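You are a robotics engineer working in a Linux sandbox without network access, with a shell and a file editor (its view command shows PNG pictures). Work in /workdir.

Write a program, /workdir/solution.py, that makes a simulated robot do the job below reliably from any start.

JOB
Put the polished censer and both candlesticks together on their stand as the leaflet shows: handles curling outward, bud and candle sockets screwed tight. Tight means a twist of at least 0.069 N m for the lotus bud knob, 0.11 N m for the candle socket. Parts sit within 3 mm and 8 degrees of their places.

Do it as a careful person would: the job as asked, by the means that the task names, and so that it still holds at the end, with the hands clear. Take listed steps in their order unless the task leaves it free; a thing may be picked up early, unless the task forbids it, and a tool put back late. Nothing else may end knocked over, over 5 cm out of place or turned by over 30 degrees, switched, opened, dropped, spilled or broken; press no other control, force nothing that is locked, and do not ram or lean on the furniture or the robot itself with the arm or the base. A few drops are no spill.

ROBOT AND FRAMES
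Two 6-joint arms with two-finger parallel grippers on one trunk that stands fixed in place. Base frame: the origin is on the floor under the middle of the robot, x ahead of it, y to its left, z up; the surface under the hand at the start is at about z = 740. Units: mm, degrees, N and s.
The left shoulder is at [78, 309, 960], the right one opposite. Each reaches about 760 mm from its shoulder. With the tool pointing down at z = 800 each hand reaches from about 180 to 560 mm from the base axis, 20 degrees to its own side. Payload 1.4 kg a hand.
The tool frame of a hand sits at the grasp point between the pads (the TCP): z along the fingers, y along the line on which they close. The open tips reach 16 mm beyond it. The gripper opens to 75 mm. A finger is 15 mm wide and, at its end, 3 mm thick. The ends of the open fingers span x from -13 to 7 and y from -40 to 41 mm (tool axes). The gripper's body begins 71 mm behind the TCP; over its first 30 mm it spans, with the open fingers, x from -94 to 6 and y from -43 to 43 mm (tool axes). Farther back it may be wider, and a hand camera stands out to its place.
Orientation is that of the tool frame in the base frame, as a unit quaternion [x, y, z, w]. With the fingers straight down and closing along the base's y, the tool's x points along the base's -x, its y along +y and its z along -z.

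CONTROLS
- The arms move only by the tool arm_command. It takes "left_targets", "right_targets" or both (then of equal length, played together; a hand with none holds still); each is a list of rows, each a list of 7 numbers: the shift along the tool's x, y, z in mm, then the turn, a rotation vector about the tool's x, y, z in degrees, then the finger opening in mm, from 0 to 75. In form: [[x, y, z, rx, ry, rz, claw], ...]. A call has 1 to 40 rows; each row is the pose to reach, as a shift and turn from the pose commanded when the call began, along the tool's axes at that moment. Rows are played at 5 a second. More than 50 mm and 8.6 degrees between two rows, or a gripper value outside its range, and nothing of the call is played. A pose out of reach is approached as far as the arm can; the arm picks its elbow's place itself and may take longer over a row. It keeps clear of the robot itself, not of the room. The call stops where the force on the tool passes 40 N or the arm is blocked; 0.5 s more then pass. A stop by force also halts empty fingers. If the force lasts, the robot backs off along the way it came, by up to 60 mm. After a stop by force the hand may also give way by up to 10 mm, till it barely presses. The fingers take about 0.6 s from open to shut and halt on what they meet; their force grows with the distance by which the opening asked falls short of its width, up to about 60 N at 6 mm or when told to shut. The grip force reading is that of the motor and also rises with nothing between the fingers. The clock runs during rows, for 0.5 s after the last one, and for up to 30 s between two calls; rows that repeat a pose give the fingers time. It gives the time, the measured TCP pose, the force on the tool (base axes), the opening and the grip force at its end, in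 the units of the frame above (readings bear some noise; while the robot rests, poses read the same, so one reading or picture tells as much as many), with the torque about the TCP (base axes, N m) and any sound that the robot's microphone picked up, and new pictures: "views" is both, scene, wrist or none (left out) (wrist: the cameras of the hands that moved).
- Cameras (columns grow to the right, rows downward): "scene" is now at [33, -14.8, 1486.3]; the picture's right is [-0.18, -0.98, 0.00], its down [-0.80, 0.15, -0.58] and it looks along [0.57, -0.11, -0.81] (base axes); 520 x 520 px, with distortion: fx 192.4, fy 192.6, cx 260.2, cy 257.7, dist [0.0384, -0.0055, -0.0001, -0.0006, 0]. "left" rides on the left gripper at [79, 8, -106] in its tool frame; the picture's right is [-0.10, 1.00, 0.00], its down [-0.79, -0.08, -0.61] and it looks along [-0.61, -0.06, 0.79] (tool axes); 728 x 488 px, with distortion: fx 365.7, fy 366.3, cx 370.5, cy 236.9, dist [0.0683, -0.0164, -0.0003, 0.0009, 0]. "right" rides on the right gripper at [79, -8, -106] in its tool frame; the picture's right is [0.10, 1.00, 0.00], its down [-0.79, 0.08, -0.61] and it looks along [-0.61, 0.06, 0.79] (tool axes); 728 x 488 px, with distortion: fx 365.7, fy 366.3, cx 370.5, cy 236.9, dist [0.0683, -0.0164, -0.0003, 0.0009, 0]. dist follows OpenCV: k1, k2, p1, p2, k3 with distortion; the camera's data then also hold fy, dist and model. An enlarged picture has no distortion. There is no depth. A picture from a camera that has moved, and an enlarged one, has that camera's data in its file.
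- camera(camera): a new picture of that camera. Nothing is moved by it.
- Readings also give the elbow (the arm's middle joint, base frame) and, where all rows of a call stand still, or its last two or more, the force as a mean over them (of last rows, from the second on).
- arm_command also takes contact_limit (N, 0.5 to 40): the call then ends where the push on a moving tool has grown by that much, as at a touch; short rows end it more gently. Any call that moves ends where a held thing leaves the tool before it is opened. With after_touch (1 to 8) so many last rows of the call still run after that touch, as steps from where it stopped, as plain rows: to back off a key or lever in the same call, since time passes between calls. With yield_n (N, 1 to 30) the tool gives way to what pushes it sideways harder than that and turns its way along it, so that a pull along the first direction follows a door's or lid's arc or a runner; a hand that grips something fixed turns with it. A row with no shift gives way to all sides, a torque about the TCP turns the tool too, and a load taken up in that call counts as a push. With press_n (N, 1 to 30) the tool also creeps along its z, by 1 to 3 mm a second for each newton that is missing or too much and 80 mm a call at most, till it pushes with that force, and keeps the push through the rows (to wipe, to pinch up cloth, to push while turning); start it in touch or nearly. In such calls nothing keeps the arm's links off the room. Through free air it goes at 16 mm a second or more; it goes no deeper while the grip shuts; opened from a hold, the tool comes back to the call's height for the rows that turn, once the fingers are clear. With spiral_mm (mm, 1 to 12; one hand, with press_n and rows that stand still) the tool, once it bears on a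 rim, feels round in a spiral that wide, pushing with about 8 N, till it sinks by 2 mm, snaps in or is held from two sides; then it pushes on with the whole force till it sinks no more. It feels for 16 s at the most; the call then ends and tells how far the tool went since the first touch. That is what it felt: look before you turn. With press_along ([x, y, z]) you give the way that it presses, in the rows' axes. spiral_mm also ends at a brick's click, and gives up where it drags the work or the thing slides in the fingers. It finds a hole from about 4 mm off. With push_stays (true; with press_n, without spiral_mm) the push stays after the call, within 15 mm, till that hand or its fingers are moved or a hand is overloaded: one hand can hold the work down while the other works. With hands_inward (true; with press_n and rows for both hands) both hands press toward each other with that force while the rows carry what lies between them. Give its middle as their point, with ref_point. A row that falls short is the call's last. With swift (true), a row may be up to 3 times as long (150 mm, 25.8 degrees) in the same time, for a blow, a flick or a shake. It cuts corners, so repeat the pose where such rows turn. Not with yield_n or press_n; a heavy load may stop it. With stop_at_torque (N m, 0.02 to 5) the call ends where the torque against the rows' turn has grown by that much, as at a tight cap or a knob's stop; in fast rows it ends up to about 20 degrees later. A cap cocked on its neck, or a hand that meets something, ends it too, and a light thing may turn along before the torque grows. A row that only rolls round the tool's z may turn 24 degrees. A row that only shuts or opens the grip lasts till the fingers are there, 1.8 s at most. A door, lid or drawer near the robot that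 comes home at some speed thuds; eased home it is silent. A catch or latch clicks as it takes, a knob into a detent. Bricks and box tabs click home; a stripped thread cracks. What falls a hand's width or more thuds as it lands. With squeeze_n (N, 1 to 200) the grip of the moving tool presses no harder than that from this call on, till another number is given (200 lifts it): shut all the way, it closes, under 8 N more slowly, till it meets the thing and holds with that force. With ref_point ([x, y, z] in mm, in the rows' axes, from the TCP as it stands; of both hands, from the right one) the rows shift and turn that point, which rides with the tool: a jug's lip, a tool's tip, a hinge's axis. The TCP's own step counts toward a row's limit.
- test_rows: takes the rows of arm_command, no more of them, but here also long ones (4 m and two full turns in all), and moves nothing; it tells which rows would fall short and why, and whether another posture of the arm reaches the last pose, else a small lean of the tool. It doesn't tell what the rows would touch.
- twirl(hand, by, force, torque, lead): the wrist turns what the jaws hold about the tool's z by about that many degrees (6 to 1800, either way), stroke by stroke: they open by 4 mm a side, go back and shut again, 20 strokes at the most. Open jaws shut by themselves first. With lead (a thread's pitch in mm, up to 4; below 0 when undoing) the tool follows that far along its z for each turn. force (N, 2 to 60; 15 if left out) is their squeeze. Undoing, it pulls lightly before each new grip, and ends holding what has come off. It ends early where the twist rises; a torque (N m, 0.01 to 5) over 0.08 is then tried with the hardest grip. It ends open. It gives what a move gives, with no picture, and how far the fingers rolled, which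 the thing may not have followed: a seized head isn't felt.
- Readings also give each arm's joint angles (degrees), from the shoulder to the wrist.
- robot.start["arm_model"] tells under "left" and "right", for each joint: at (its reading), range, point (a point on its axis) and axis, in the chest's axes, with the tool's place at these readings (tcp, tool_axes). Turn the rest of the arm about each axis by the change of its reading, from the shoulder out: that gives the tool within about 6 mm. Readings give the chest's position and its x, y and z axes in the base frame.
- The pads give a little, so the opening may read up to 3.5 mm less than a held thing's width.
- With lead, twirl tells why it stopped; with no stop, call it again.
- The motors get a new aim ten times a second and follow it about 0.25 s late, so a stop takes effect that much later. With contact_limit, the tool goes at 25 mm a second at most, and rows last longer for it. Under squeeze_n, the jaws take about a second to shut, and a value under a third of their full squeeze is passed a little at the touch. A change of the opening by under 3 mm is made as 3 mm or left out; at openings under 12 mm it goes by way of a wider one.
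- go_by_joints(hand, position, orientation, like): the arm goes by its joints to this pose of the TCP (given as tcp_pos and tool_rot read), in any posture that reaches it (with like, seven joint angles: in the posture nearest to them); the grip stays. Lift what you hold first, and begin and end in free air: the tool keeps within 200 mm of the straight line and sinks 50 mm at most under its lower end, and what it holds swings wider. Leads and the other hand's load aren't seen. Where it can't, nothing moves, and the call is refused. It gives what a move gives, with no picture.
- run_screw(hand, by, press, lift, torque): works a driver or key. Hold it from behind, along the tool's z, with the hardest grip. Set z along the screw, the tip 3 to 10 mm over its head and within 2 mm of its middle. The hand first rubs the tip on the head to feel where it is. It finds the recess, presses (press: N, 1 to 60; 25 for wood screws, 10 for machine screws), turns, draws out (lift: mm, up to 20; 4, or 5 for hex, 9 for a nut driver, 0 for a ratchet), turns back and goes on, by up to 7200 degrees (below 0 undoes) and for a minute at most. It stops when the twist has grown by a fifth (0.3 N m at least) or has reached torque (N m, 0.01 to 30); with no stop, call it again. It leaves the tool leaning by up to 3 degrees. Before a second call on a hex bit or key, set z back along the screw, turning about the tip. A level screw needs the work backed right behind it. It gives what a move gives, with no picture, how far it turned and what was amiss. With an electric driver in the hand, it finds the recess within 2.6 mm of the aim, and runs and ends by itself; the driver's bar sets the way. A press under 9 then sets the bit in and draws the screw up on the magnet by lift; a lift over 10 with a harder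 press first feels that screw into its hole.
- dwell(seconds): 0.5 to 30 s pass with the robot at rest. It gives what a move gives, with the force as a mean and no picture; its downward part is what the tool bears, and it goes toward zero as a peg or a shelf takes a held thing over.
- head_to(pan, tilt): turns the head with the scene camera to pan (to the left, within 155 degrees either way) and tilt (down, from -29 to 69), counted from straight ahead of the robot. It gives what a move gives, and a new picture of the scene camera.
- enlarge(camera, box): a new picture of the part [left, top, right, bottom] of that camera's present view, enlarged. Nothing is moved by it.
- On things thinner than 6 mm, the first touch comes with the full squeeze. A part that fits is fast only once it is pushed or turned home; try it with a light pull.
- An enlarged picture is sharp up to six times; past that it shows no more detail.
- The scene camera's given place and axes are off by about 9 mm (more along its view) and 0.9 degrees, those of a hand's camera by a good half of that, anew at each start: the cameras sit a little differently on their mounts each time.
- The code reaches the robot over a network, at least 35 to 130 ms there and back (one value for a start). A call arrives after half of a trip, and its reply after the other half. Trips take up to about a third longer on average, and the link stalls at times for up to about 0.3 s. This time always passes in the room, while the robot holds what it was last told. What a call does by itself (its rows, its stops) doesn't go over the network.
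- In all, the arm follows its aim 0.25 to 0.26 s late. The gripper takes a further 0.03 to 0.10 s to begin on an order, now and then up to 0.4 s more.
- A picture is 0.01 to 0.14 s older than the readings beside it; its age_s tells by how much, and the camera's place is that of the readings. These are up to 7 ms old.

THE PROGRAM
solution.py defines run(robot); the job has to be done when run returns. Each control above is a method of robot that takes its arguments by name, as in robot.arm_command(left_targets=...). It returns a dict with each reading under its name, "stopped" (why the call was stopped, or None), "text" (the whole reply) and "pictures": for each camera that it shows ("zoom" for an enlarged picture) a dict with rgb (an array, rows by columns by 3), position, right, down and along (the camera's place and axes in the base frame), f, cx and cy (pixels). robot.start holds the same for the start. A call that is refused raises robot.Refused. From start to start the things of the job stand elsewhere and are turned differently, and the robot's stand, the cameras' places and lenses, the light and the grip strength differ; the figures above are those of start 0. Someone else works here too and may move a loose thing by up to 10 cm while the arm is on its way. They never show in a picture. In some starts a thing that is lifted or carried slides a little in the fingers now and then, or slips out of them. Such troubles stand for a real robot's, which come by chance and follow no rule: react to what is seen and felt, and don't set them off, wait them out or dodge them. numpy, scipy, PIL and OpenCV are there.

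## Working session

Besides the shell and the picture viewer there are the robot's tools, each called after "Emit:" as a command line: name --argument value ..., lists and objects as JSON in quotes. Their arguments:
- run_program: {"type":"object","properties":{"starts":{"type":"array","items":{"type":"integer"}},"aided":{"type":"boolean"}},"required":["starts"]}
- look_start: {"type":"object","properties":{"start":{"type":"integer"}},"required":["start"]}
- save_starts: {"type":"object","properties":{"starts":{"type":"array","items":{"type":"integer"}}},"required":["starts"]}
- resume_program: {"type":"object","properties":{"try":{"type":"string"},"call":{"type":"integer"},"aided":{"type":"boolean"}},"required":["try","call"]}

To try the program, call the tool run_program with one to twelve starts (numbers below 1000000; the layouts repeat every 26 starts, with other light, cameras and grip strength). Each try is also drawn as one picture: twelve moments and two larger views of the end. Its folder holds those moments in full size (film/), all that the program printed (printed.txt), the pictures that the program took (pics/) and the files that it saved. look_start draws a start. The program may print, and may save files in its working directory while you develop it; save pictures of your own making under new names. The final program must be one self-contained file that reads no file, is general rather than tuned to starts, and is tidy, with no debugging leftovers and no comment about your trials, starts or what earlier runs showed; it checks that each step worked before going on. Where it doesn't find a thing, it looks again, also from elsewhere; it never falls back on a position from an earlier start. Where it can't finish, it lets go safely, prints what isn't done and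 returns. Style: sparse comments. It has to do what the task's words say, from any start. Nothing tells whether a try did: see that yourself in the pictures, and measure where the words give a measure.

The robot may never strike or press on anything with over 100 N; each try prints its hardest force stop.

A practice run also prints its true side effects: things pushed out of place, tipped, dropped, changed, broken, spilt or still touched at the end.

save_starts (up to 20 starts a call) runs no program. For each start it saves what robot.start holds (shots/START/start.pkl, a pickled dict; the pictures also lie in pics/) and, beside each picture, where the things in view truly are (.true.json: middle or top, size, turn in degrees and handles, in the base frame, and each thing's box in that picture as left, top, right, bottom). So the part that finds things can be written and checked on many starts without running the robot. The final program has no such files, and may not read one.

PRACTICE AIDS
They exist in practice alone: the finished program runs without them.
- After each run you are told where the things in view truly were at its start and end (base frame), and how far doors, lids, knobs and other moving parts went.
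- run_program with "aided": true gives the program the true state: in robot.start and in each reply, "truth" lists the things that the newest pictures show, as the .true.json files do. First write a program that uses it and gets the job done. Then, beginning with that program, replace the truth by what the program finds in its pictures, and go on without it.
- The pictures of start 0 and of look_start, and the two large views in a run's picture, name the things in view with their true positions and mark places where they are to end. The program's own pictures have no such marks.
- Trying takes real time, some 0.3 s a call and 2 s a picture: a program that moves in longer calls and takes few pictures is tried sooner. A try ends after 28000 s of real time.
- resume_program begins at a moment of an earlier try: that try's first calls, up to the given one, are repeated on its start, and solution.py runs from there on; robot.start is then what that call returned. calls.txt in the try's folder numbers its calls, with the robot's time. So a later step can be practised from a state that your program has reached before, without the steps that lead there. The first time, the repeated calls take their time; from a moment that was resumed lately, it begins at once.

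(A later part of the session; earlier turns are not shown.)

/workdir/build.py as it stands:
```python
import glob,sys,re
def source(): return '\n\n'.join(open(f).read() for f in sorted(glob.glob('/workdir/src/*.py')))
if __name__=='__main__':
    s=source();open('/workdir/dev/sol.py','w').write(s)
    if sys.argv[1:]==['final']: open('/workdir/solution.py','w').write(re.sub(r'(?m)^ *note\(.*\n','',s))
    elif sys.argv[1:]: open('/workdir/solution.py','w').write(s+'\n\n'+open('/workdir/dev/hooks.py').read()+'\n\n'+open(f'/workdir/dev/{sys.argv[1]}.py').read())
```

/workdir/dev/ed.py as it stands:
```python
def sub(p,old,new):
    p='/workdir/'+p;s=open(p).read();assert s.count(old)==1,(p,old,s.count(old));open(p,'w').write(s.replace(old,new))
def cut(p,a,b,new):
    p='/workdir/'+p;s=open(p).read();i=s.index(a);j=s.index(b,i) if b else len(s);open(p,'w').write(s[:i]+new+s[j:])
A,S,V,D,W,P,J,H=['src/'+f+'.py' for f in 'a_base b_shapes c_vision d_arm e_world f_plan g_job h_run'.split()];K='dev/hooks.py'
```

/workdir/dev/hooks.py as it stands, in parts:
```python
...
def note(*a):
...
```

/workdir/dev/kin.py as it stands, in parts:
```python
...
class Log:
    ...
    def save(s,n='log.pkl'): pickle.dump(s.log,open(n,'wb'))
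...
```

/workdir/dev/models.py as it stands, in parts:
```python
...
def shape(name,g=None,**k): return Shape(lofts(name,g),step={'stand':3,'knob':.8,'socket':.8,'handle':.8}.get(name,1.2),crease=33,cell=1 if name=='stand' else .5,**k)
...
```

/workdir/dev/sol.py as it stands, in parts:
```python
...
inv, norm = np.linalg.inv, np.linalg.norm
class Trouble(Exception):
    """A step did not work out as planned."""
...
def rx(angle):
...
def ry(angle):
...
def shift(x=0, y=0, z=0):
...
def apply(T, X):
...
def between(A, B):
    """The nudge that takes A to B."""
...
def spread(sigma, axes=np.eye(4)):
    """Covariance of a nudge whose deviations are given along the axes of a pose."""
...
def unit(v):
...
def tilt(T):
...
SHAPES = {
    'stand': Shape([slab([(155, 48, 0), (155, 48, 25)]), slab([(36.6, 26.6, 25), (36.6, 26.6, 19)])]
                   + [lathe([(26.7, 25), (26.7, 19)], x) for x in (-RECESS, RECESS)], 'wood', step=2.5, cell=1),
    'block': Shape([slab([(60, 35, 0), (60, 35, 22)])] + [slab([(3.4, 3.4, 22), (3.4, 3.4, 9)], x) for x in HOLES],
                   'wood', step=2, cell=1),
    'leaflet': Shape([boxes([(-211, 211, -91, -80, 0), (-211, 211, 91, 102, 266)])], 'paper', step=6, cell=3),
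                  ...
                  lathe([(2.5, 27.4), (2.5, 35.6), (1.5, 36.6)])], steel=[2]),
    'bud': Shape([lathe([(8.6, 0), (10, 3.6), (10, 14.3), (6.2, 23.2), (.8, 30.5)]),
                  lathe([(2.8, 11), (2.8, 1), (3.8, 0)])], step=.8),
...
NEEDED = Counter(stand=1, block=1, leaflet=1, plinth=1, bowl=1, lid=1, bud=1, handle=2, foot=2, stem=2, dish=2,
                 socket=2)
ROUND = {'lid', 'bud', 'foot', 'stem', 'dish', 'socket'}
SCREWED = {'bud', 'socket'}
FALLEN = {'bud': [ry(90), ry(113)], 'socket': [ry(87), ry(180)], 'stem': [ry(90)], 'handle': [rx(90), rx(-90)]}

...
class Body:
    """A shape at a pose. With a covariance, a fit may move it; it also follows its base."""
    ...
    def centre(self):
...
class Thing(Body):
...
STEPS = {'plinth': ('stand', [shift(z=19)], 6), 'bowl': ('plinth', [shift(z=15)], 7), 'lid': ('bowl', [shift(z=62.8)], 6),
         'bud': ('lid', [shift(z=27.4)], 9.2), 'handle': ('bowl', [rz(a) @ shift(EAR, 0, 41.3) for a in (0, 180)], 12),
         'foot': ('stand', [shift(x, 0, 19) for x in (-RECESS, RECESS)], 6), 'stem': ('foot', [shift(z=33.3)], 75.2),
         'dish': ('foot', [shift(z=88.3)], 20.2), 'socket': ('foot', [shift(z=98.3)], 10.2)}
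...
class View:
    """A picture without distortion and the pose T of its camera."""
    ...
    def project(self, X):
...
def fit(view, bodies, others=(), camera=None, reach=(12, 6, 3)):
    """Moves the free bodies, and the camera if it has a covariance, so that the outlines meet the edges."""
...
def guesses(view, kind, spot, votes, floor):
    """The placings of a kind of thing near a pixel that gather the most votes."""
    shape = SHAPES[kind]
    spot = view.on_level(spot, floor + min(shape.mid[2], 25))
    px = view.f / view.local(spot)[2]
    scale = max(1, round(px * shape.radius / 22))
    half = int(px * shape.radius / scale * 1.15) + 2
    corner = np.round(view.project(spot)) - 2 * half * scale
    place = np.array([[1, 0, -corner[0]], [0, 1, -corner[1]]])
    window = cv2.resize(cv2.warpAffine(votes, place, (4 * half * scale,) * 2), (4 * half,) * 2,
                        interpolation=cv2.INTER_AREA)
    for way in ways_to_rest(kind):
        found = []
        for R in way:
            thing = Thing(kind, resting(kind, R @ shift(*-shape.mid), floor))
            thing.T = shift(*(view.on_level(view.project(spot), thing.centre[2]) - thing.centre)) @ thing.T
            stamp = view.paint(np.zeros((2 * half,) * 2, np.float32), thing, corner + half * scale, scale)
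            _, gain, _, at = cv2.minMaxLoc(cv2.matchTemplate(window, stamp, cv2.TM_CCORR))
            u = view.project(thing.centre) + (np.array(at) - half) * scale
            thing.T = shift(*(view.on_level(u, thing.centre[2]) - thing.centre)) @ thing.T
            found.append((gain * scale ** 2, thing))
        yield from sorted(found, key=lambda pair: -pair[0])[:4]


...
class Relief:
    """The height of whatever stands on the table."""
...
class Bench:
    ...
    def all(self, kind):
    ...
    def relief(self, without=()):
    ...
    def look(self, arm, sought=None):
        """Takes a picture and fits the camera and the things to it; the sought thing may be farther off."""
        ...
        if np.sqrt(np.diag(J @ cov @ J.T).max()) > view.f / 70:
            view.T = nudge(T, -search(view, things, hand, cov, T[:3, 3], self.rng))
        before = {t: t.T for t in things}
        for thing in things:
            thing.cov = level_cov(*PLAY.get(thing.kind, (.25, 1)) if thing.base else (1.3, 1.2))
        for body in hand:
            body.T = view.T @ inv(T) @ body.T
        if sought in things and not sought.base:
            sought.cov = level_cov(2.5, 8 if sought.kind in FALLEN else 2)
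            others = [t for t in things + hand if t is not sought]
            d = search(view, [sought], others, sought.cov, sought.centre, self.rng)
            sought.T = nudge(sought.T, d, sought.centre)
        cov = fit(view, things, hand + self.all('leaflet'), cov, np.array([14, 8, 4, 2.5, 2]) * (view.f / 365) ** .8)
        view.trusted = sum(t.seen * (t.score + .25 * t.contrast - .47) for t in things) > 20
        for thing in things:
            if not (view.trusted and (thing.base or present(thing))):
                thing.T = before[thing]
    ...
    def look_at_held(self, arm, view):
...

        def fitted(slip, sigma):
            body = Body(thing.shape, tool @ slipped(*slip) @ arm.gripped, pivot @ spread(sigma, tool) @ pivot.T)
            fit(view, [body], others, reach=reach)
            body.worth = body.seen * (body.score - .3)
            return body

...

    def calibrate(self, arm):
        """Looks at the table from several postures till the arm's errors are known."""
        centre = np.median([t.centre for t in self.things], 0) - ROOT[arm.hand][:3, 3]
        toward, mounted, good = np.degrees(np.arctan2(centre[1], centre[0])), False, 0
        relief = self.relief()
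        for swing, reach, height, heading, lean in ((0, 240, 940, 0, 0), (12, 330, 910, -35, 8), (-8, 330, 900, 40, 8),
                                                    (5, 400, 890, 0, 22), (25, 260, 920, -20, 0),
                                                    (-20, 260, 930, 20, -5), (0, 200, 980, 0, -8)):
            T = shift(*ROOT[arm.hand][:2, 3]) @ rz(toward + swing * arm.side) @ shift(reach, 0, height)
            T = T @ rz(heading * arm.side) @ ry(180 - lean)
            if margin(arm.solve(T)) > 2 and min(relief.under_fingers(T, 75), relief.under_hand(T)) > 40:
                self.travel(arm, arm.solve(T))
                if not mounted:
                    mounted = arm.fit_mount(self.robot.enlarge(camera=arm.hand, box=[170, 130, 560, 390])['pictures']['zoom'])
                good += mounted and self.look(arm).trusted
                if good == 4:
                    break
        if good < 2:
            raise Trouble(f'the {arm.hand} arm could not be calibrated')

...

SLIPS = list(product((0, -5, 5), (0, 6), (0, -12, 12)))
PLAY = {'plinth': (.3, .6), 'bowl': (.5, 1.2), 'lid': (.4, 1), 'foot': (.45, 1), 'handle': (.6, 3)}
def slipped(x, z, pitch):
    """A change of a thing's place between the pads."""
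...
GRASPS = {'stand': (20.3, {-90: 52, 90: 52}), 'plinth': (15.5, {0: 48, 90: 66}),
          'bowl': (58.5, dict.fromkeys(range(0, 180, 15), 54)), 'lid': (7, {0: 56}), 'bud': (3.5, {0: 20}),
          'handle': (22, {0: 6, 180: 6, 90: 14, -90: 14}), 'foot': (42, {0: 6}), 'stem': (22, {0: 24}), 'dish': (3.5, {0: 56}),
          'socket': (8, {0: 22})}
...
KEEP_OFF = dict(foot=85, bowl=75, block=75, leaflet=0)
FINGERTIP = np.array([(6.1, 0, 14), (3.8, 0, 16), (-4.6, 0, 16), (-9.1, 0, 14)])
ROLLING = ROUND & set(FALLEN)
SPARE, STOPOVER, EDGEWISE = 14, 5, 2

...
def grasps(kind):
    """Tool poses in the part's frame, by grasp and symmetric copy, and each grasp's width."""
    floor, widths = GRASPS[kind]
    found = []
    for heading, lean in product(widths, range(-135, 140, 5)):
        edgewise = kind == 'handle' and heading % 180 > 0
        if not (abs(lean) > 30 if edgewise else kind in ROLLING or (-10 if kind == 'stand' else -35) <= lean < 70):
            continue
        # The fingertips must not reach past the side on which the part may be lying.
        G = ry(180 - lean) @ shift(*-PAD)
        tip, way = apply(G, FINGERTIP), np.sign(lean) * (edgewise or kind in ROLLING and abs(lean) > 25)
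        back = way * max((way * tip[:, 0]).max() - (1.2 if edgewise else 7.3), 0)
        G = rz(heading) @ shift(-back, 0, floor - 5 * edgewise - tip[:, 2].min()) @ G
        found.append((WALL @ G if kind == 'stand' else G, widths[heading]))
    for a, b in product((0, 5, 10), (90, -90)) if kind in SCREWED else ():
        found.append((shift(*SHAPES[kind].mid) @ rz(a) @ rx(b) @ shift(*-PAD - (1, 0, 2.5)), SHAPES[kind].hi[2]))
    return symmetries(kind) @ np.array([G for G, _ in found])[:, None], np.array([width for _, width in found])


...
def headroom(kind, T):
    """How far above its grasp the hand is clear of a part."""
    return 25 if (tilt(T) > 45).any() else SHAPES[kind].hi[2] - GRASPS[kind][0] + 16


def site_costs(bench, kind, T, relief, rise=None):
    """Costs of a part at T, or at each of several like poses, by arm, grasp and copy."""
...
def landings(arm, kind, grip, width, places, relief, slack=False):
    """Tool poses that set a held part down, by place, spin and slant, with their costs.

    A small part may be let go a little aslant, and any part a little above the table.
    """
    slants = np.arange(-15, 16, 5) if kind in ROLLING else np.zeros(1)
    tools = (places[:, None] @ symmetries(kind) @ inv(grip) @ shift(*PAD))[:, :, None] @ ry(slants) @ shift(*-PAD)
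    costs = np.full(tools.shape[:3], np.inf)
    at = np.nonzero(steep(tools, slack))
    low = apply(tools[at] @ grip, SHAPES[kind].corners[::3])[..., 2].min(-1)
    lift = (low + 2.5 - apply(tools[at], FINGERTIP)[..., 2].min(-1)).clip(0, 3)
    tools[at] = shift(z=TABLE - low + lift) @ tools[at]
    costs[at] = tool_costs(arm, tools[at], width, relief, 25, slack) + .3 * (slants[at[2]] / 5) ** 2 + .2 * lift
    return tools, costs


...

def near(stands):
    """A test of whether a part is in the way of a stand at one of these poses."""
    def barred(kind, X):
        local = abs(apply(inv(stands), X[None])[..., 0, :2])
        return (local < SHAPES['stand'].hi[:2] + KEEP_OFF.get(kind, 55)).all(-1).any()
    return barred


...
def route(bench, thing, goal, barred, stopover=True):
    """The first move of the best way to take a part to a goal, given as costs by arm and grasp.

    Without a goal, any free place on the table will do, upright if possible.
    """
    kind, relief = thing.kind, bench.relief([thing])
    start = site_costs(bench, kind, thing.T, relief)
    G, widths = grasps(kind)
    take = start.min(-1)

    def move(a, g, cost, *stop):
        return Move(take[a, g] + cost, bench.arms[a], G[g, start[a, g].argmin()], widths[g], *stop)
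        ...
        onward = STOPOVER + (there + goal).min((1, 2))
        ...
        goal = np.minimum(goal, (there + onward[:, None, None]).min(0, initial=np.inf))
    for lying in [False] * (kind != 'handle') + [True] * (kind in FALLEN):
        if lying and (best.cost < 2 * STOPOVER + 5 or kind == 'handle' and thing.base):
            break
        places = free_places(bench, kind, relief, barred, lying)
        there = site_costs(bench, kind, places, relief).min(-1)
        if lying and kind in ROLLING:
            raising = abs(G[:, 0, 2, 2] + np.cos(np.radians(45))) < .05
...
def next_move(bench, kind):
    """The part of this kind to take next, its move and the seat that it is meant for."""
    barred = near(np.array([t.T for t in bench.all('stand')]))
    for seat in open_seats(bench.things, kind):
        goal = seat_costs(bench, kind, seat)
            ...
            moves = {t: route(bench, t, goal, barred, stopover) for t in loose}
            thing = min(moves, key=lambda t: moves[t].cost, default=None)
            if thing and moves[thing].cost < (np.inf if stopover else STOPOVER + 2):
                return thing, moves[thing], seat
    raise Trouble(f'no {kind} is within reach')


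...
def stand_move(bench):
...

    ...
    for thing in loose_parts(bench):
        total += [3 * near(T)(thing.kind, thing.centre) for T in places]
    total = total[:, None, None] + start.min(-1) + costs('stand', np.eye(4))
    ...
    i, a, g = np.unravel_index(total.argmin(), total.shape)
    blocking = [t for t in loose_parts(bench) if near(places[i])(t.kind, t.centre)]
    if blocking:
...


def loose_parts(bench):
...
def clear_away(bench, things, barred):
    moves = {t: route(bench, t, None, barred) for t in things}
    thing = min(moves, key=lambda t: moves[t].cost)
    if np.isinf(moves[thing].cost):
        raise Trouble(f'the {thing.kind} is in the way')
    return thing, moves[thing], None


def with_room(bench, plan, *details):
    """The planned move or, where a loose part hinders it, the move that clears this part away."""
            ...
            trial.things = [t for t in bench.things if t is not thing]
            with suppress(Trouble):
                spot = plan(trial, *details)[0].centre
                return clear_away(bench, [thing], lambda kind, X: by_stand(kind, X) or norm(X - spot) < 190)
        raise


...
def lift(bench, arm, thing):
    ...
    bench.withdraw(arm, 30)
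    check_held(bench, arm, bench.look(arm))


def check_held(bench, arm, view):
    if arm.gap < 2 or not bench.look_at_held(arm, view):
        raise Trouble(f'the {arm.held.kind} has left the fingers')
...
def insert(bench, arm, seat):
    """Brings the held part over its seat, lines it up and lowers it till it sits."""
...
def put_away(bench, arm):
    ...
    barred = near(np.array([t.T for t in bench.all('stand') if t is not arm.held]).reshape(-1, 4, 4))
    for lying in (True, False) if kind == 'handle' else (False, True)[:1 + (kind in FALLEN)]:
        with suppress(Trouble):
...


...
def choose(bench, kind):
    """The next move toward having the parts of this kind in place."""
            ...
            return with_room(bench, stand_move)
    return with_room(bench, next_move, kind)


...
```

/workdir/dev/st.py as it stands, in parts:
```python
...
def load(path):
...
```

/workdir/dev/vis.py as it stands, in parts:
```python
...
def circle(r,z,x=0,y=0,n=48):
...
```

View /workdir/v/a.png

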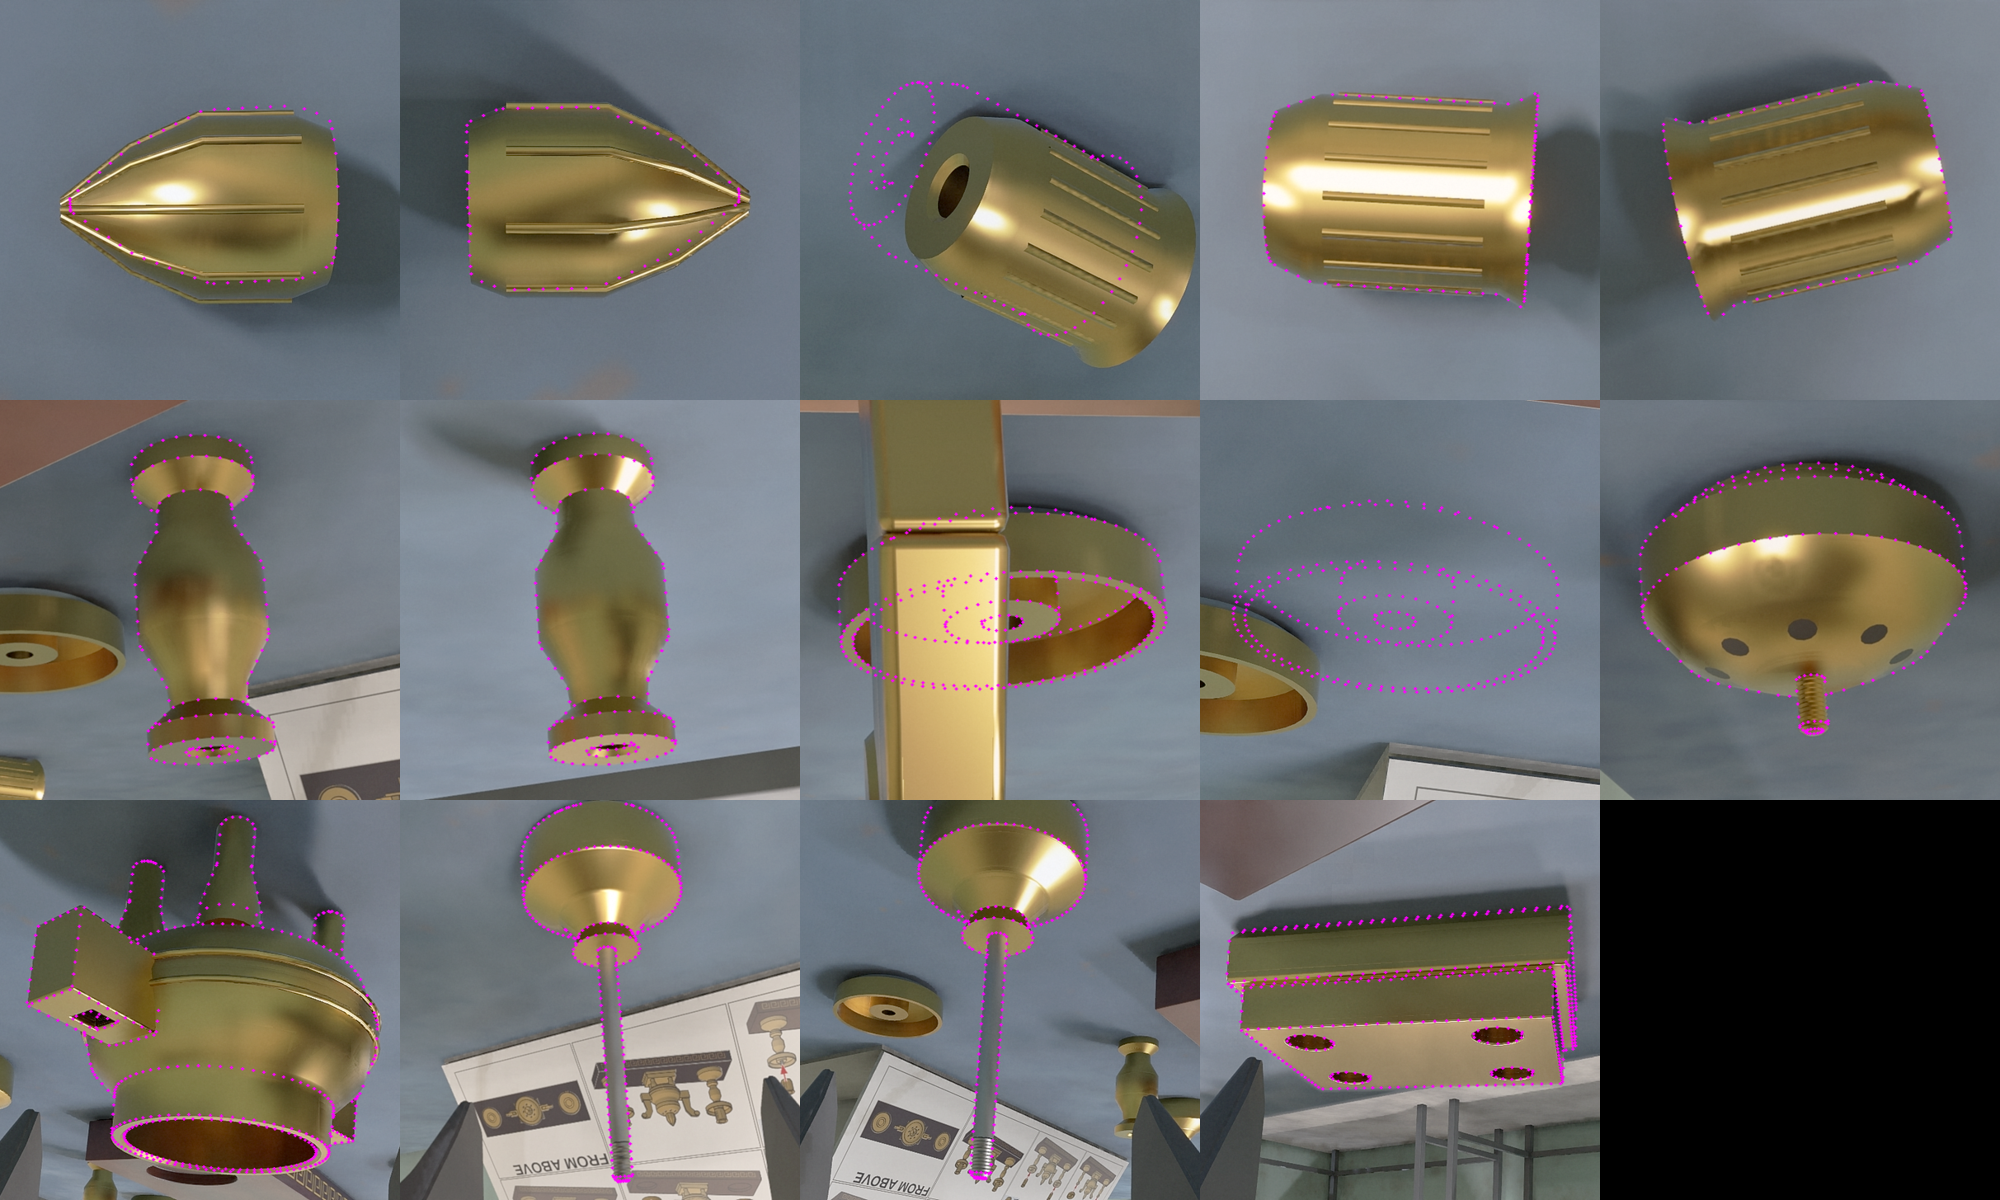

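```bash
cd /workdir; cat > dev/t_hv4.py <<'E'
import sys,pickle;sys.path.insert(0,'/workdir/dev')
from sol import *
from PIL import Image
D=pickle.load(open('/workdir/runs/039_start14/hv.pkl','rb'))
ims=[];S=16
for i in (0,1,3,4):
    d=D[i];v=View(d['pic'],d['T']);h=d['h']
    ax=h[:3,2];side=unit(np.cross(ax,v.T[:3,3]-h[:3,3]))
    x,z=np.meshgrid(np.arange(-15,15,1/S),np.arange(35,-3,-1/S))
    u=v.project(h[:3,3]+x.reshape(-1,1)*side+z.reshape(-1,1)*ax).reshape(*x.shape,2).astype(np.float32)
    im=cv2.remap(v.rgb,u[...,0],u[...,1],cv2.INTER_CUBIC);im=(255*(im/255)**.7).astype(np.uint8)
    for gx in range(-15,15,5):
        for gz in range(0,35,5): cv2.circle(im,(int((gx+15)*S),int((35-gz)*S)),3 if gx%10==0 and gz%10==0 else 1,(0,0,255),-1)
    ims.append(im)
Image.fromarray(np.hstack(ims)).save('/workdir/v/a.png')
E
python dev/t_hv4.py
```

```text
(no output)
```

View /workdir/v/a.png

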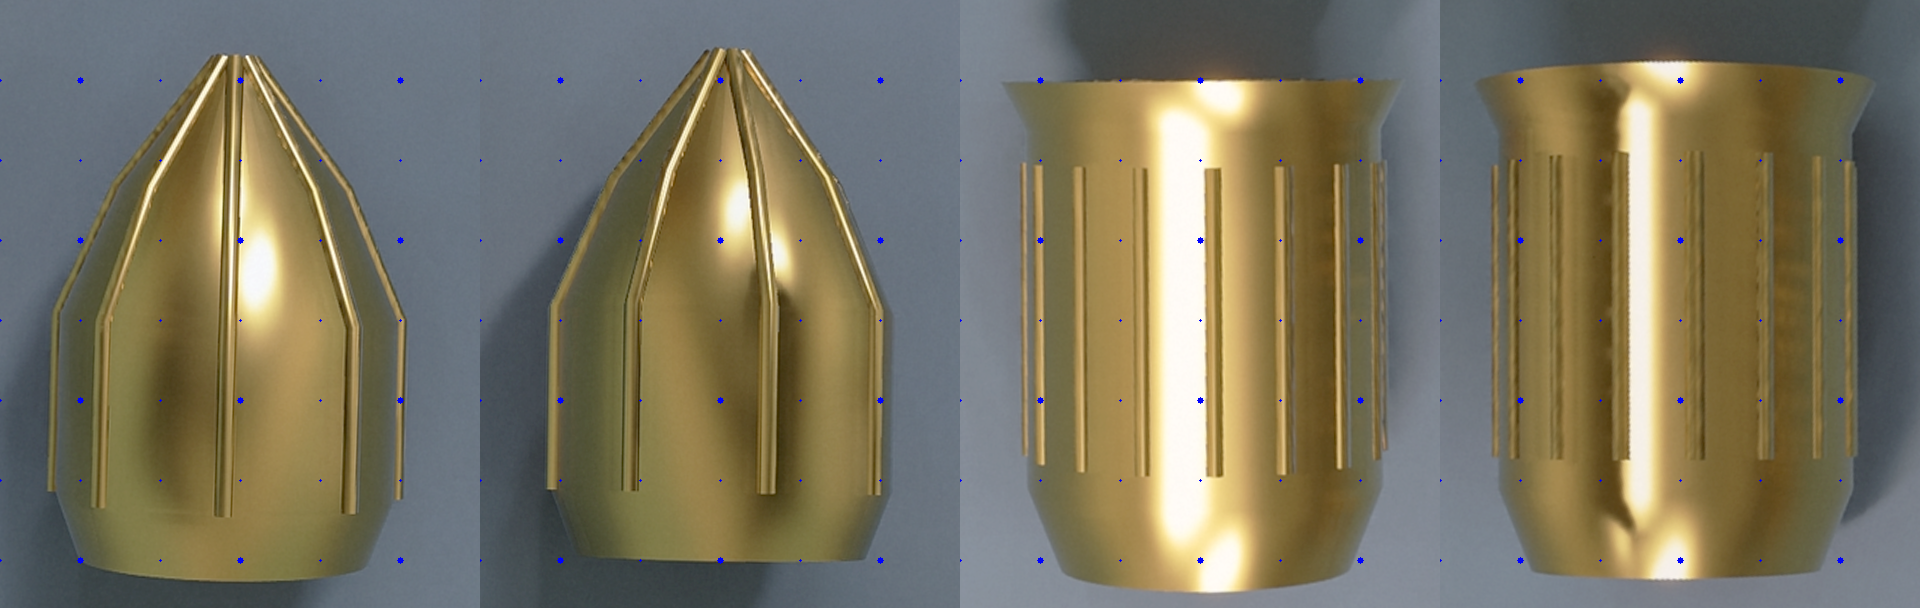

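```bash
cd /workdir; python - <<'E'
import sys;sys.path.insert(0,'dev')
from ed import *
sub(S,"[(8.6, 0), (10, 3.6), (10, 14.3), (6.2, 23.2), (.8, 30.5)]","[(8.9, 0), (10.7, 4.2), (10.7, 15.3), (7.3, 23.3), (1.2, 31.6)]")
sub(P,"'bud': (3.5, {0: 20})","'bud': (3.5, {0: 21})")
E
python build.py; cat > dev/t_stable.py <<'E'
import sys;sys.path.insert(0,'/workdir/dev')
from sol import *
from scipy.spatial import ConvexHull
np.set_printoptions(precision=1,suppress=True,linewidth=200)
rng=np.random.default_rng(0)
for kind in 'bowl','foot','lid','dish','bud','socket','plinth','handle':
    S=SHAPES[kind];com=np.argwhere(S.grid)[:,::-1].mean(0)*S.cell+S.origin
    V=S.corners[ConvexHull(S.corners).vertices]-com
    d=unit(rng.normal(size=(3000,3)))
    for step in np.r_[np.full(300,.02),np.geomspace(.02,.0005,200)]:
        v=V[(d@V.T).argmax(1)];g=v-d*(v*d).sum(1,keepdims=True);d=unit(d-step*unit(g))
    h=(d@V.T).max(1);t=np.degrees(np.arccos(-d[:,2]));az=np.degrees(np.arctan2(abs(d[:,1]),abs(d[:,0])))*(kind not in ROUND)*((t>3)&(t<177))
    C=Counter(zip((t/2).round()*2,(az/4).round()*4,h.round()))
    print(kind,com,[(int(a),int(b),int(c),round(n/30)) for (a,b,c),n in C.most_common(9) if n>20])
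E
OPENBLAS_NUM_THREADS=1 python dev/t_stable.py
```

```text
bowl [ 0.   0.  37.4] [(62, 88, 33, 44), (180, 0, 31, 19), (108, 64, 37, 15), (48, 0, 42, 10), (0, 0, 37, 6), (108, 80, 37, 2), (108, 88, 37, 2), (108, 72, 37, 2)]
foot [-0.   0.  13.5] [(104, 0, 26, 46), (0, 0, 13, 30), (90, 0, 26, 25)]
lid [ 0.   0.  12.4] [(144, 0, 21, 45), (0, 0, 12, 39), (90, 0, 28, 16)]
dish [0.3 0.3 3.6] [(0, 0, 4, 65), (180, 0, 9, 35)]
bud [ 0.   0.  12.5] [(90, 0, 11, 54), (112, 0, 11, 36), (0, 0, 12, 10)]
socket [-0.  -0.  12.2] [(86, 0, 11, 81), (0, 0, 12, 10), (180, 0, 18, 9)]
plinth [ 0.  -0.  10.1] [(0, 0, 10, 37), (180, 0, 12, 33), (90, 88, 26, 11), (102, 88, 26, 9), (90, 0, 36, 6), (106, 0, 35, 4)]
handle [ 6.3 -0.1 34.5] [(90, 88, 3, 78), (94, 0, 10, 13), (68, 0, 12, 8)]
```

```bash
cd /workdir; python - <<'E'
import sys;sys.path.insert(0,'dev')
from ed import *
sub(S,"""FALLEN = {'bud': [ry(90), ry(113)], 'socket': [ry(87), ry(180)], 'stem': [ry(90)], 'handle': [rx(90), rx(-90)]}""",
"""ROLLING = {'bud', 'socket', 'stem'}
FALLEN = {'bud': [ry(90), ry(113)], 'socket': [ry(87), ry(180)], 'stem': [ry(90)], 'handle': [rx(90), rx(-90)],
          'bowl': [rx(62), ry(47.5)], 'foot': [ry(104), ry(90)]}""")
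sub(P,"ROLLING = ROUND & set(FALLEN)\n","LAID = ROLLING | {'handle'}\n")
sub(P,"""        if not (abs(lean) > 30 if edgewise else kind in ROLLING or (-10 if kind == 'stand' else -35) <= lean < 70):
            continue
""","""        least = {'stand': -10, 'foot': -55}.get(kind, -35)
        if not (abs(lean) > 30 if edgewise else kind in ROLLING or least <= lean < 70):
            continue
""")
sub(P,"    return 25 if (tilt(T) > 45).any() else SHAPES[kind].hi[2] - GRASPS[kind][0] + 16",
"    shape = SHAPES[kind]\n    return max(25, .7 * shape.radius) if (tilt(T) > 30).any() else shape.hi[2] - GRASPS[kind][0] + 16")
sub(P,"slants = np.arange(-15, 16, 5) if kind in ROLLING else np.zeros(1)","slants = np.arange(-15, 16, 5) if kind in ROLLING | {'foot'} else np.zeros(1)")
sub(P,"A small part may be let go a little aslant, and any part a little above the table.","A part that rights itself may be let go a little aslant, and any part a little above the table.")
cut(P,"def near(stands):","Move = ",'''def near(stands, reserve=15):
    """A test of whether a part is in the way of a stand at one of these poses."""
    def barred(kind, X):
        local = abs(apply(inv(stands), X[None])[..., 0, :2])
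        return (local < SHAPES['stand'].hi[:2] + KEEP_OFF.get(kind, 55) + reserve).all(-1).any()
    return barred


def relief_at_turn(bench, thing):
    """The table as it will be when it is this part's turn, without the part."""
    built = bench.all('stand')
    for kind, (base, places, _) in STEPS.items():
        built += [Thing(kind, t.T @ T) for t in built if t.kind == base for T in places]
        if kind == thing.kind:
            break
    used = {t.kind for t in built} - {thing.kind}
    return Relief(built + [t for t in bench.things if t is not thing and t.kind not in used])


''')
sub(P,"""    Without a goal, any free place on the table will do, upright if possible.""","""    Without a goal, any place will do from which it can be taken later, upright if possible.""")
sub(P,"+ [True] * (kind in FALLEN):","+ [True] * (kind in LAID):")
sub(P,"        there = site_costs(bench, kind, places, relief).min(-1)\n        if lying","        there = site_costs(bench, kind, places, relief_at_turn(bench, thing) if goal is None else relief).min(-1)\n        if lying")
sub(P,"total += [3 * near(T)(thing.kind, thing.centre) for T in places]","total += [3 * near(T, 0)(thing.kind, thing.centre) for T in places]")
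sub(P,"if near(places[i])(t.kind, t.centre)]","if near(places[i], 0)(t.kind, t.centre)]")
cut(P,"def with_room(",None,'''def hemmed_in(bench):
    """The loose parts that will be hard to get at once the set has grown beside them."""
    def cost(thing, relief):
        return site_costs(bench, thing.kind, thing.T, relief).min()

    return [t for t in loose_parts(bench) if t.lifts < 2 and near(bench.all('stand')[0].T, 120)(t.kind, t.centre)
            and cost(t, relief_at_turn(bench, t)) > cost(t, bench.relief([t])) + 8]


def with_room(bench, plan, *kinds):
    """The planned move or, where loose parts hinder it, a move that clears one of them away."""
    def without(things):
        trial = copy(bench)
        trial.things = [t for t in bench.things if t not in things]
        return plan(trial, *kinds)

    with suppress(Trouble):
        return without([])
    hindering = [t for t in loose_parts(bench) if t.kind not in kinds]
    spot, by_stand = without(hindering)[0].centre, near(bench.all('stand')[0].T)
    for thing in sorted(hindering, key=lambda t: -norm(t.centre - spot)):
        if len(hindering) > 1:
            with suppress(Trouble):
                without(set(hindering) - {thing})
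                hindering.remove(thing)
    return clear_away(bench, hindering, lambda kind, X: by_stand(kind, X) or norm(X - spot) < 190)
''')
sub(P,"""    thing = min(moves, key=lambda t: moves[t].cost)
    if np.isinf(moves[thing].cost):
        raise Trouble(f'the {thing.kind} is in the way')
""","""    thing = min(moves, key=lambda t: moves[t].cost, default=None)
    if not thing or np.isinf(moves[thing].cost):
        raise Trouble('nothing can be cleared away')
""")
sub(P,"barred = near(np.array([t.T for t in bench.all('stand')]))\n    for seat","barred = near(bench.all('stand')[0].T)\n    for seat")
sub(J,"(False, True)[:1 + (kind in FALLEN)]","(False, True)[:1 + (kind in LAID)]")
sub(H,"    return with_room(bench, next_move, kind)","""    with suppress(Trouble):
        later = [t for t in hemmed_in(bench) if t.kind != kind or NEEDED[kind] > 1]
        return clear_away(bench, later, near(bench.all('stand')[0].T))
    return with_room(bench, next_move, kind)""")
sub(W,"8 if sought.kind in FALLEN else 2","8 if tilt(sought.T) > 30 else 2")
cut(W,"        def fitted(slip, sigma):","    def calibrate",'''        def fitted(sunk, pitch, cov):
            body = Body(thing.shape, shift(z=-sunk) @ tool @ slipped(0, 0, pitch) @ arm.gripped, pivot @ cov @ pivot.T)
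            fit(view, [body], others, reach=reach)
            body.worth = body.seen * (body.score - .3)
            return body

        best = fitted(0, 0, spread((.9, .4, .9, 1, 1.5, 1), tool))
        sliding = spread((1, .4, 1, 1.5, 4, 1.5), tool) + spread((0, 0, 3, 0, 0, 0))
        slid = max((fitted(*slip, sliding) for slip in SLIPS[:1 if best.score > .5 else None]), key=lambda b: b.worth)
        note('fits', best.worth, best.score, between(arm.gripped, inv(tool) @ best.T).round(1), slid.worth, slid.score, between(arm.gripped, inv(tool) @ slid.T).round(1))
        if slid.seen > 110 and slid.worth > 1.25 * best.worth + 12:
            best, arm.gripped = slid, inv(tool) @ slid.T
        thing.T, arm.grip = best.T, inv(tool) @ best.T
        return best.score > .3 or best.seen < 110

''')
sub(W,"SLIPS = list(product((0, -5, 5), (0, 6), (0, -12, 12)))","# How far a part may have sunk and turned between the pads.\nSLIPS = list(product((0, 5, 10), (0, -10, 10)))")
sub(J,"    check_held(bench, arm, bench.look(arm))\n\n\ndef check_held","    check_held(bench, arm, bench.look(arm))\n    arm.gripped = arm.grip\n\n\ndef check_held")
E
python build.py; cat dev/st.py; cat > dev/t_c.py <<'E'
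import sys,time;sys.path.insert(0,'/workdir/dev')
from st import *
import sol;sol.note=lambda *a:None
for f,kind in (('037_start11/state_1.pkl','plinth'),('037_start11/state_2.pkl','bowl'),('037_start11/state_4.pkl','bud'),('037_start0/state_1.pkl','plinth'),('037_start12/state_2.pkl','bowl'),('037_start12/state_9.pkl','stem')):
    try: b=load('/workdir/runs/'+f)
    except FileNotFoundError: print('no',f);continue
    b.setbacks=0
    t0=time.time();print(f,[(t.kind,t.centre.round()) for t in hemmed_in(b)],round(time.time()-t0,1))
    try:
        t,m,s=choose(b,kind);print('  ',t.kind,t.centre.round(),m.arm.hand,round(m.cost,1),None if m.places is None else m.places[0][:3,3],round(time.time()-t0,1))
    except Trouble as e: print('  ',e,round(time.time()-t0,1))
E
OPENBLAS_NUM_THREADS=1 python dev/t_c.py
```

```text
import sys;sys.path.insert(0,'/workdir/dev')
from sol import *
import sol,pickle,time
np.set_printoptions(precision=2,suppress=True,linewidth=200)
sol.note=lambda *a:None
def load(path):
    d=pickle.load(open(path,'rb'));b=Bench.__new__(Bench);vars(b).update(d['bench']);b.robot=None
    b.things=[Thing(k,T) for k,T,_,_ in d['things']]
    for t,(_,_,i,x) in zip(b.things,d['things']): t.base=None if i is None else b.things[i];vars(t).update(x)
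    b.arms=[]
    for x in d['arms']:
        a=Arm.__new__(Arm);vars(a).update(x);a.held=None if a.held is None else b.things[a.held];b.arms.append(a)
    return b
no 037_start11/state_1.pkl
037_start11/state_2.pkl [('bud', array([534.,  -7., 750.]))] 0.7
   bud [534.  -7. 750.] right 17.9 [583.68 172.1  750.7 ] 5.6
037_start11/state_4.pkl [] 0.5
   no bud is within reach 7.7
037_start0/state_1.pkl [] 0.4
   lid [504.  70. 758.] left 5.3 [450.  60. 740.] 129.1
037_start12/state_2.pkl [] 0.5
   bowl [ 485. -529.  774.] right 0.8 None 1.0
037_start12/state_9.pkl [] 0.3
   stem [ 336. -282.  768.] right 0.1 None 0.7
```

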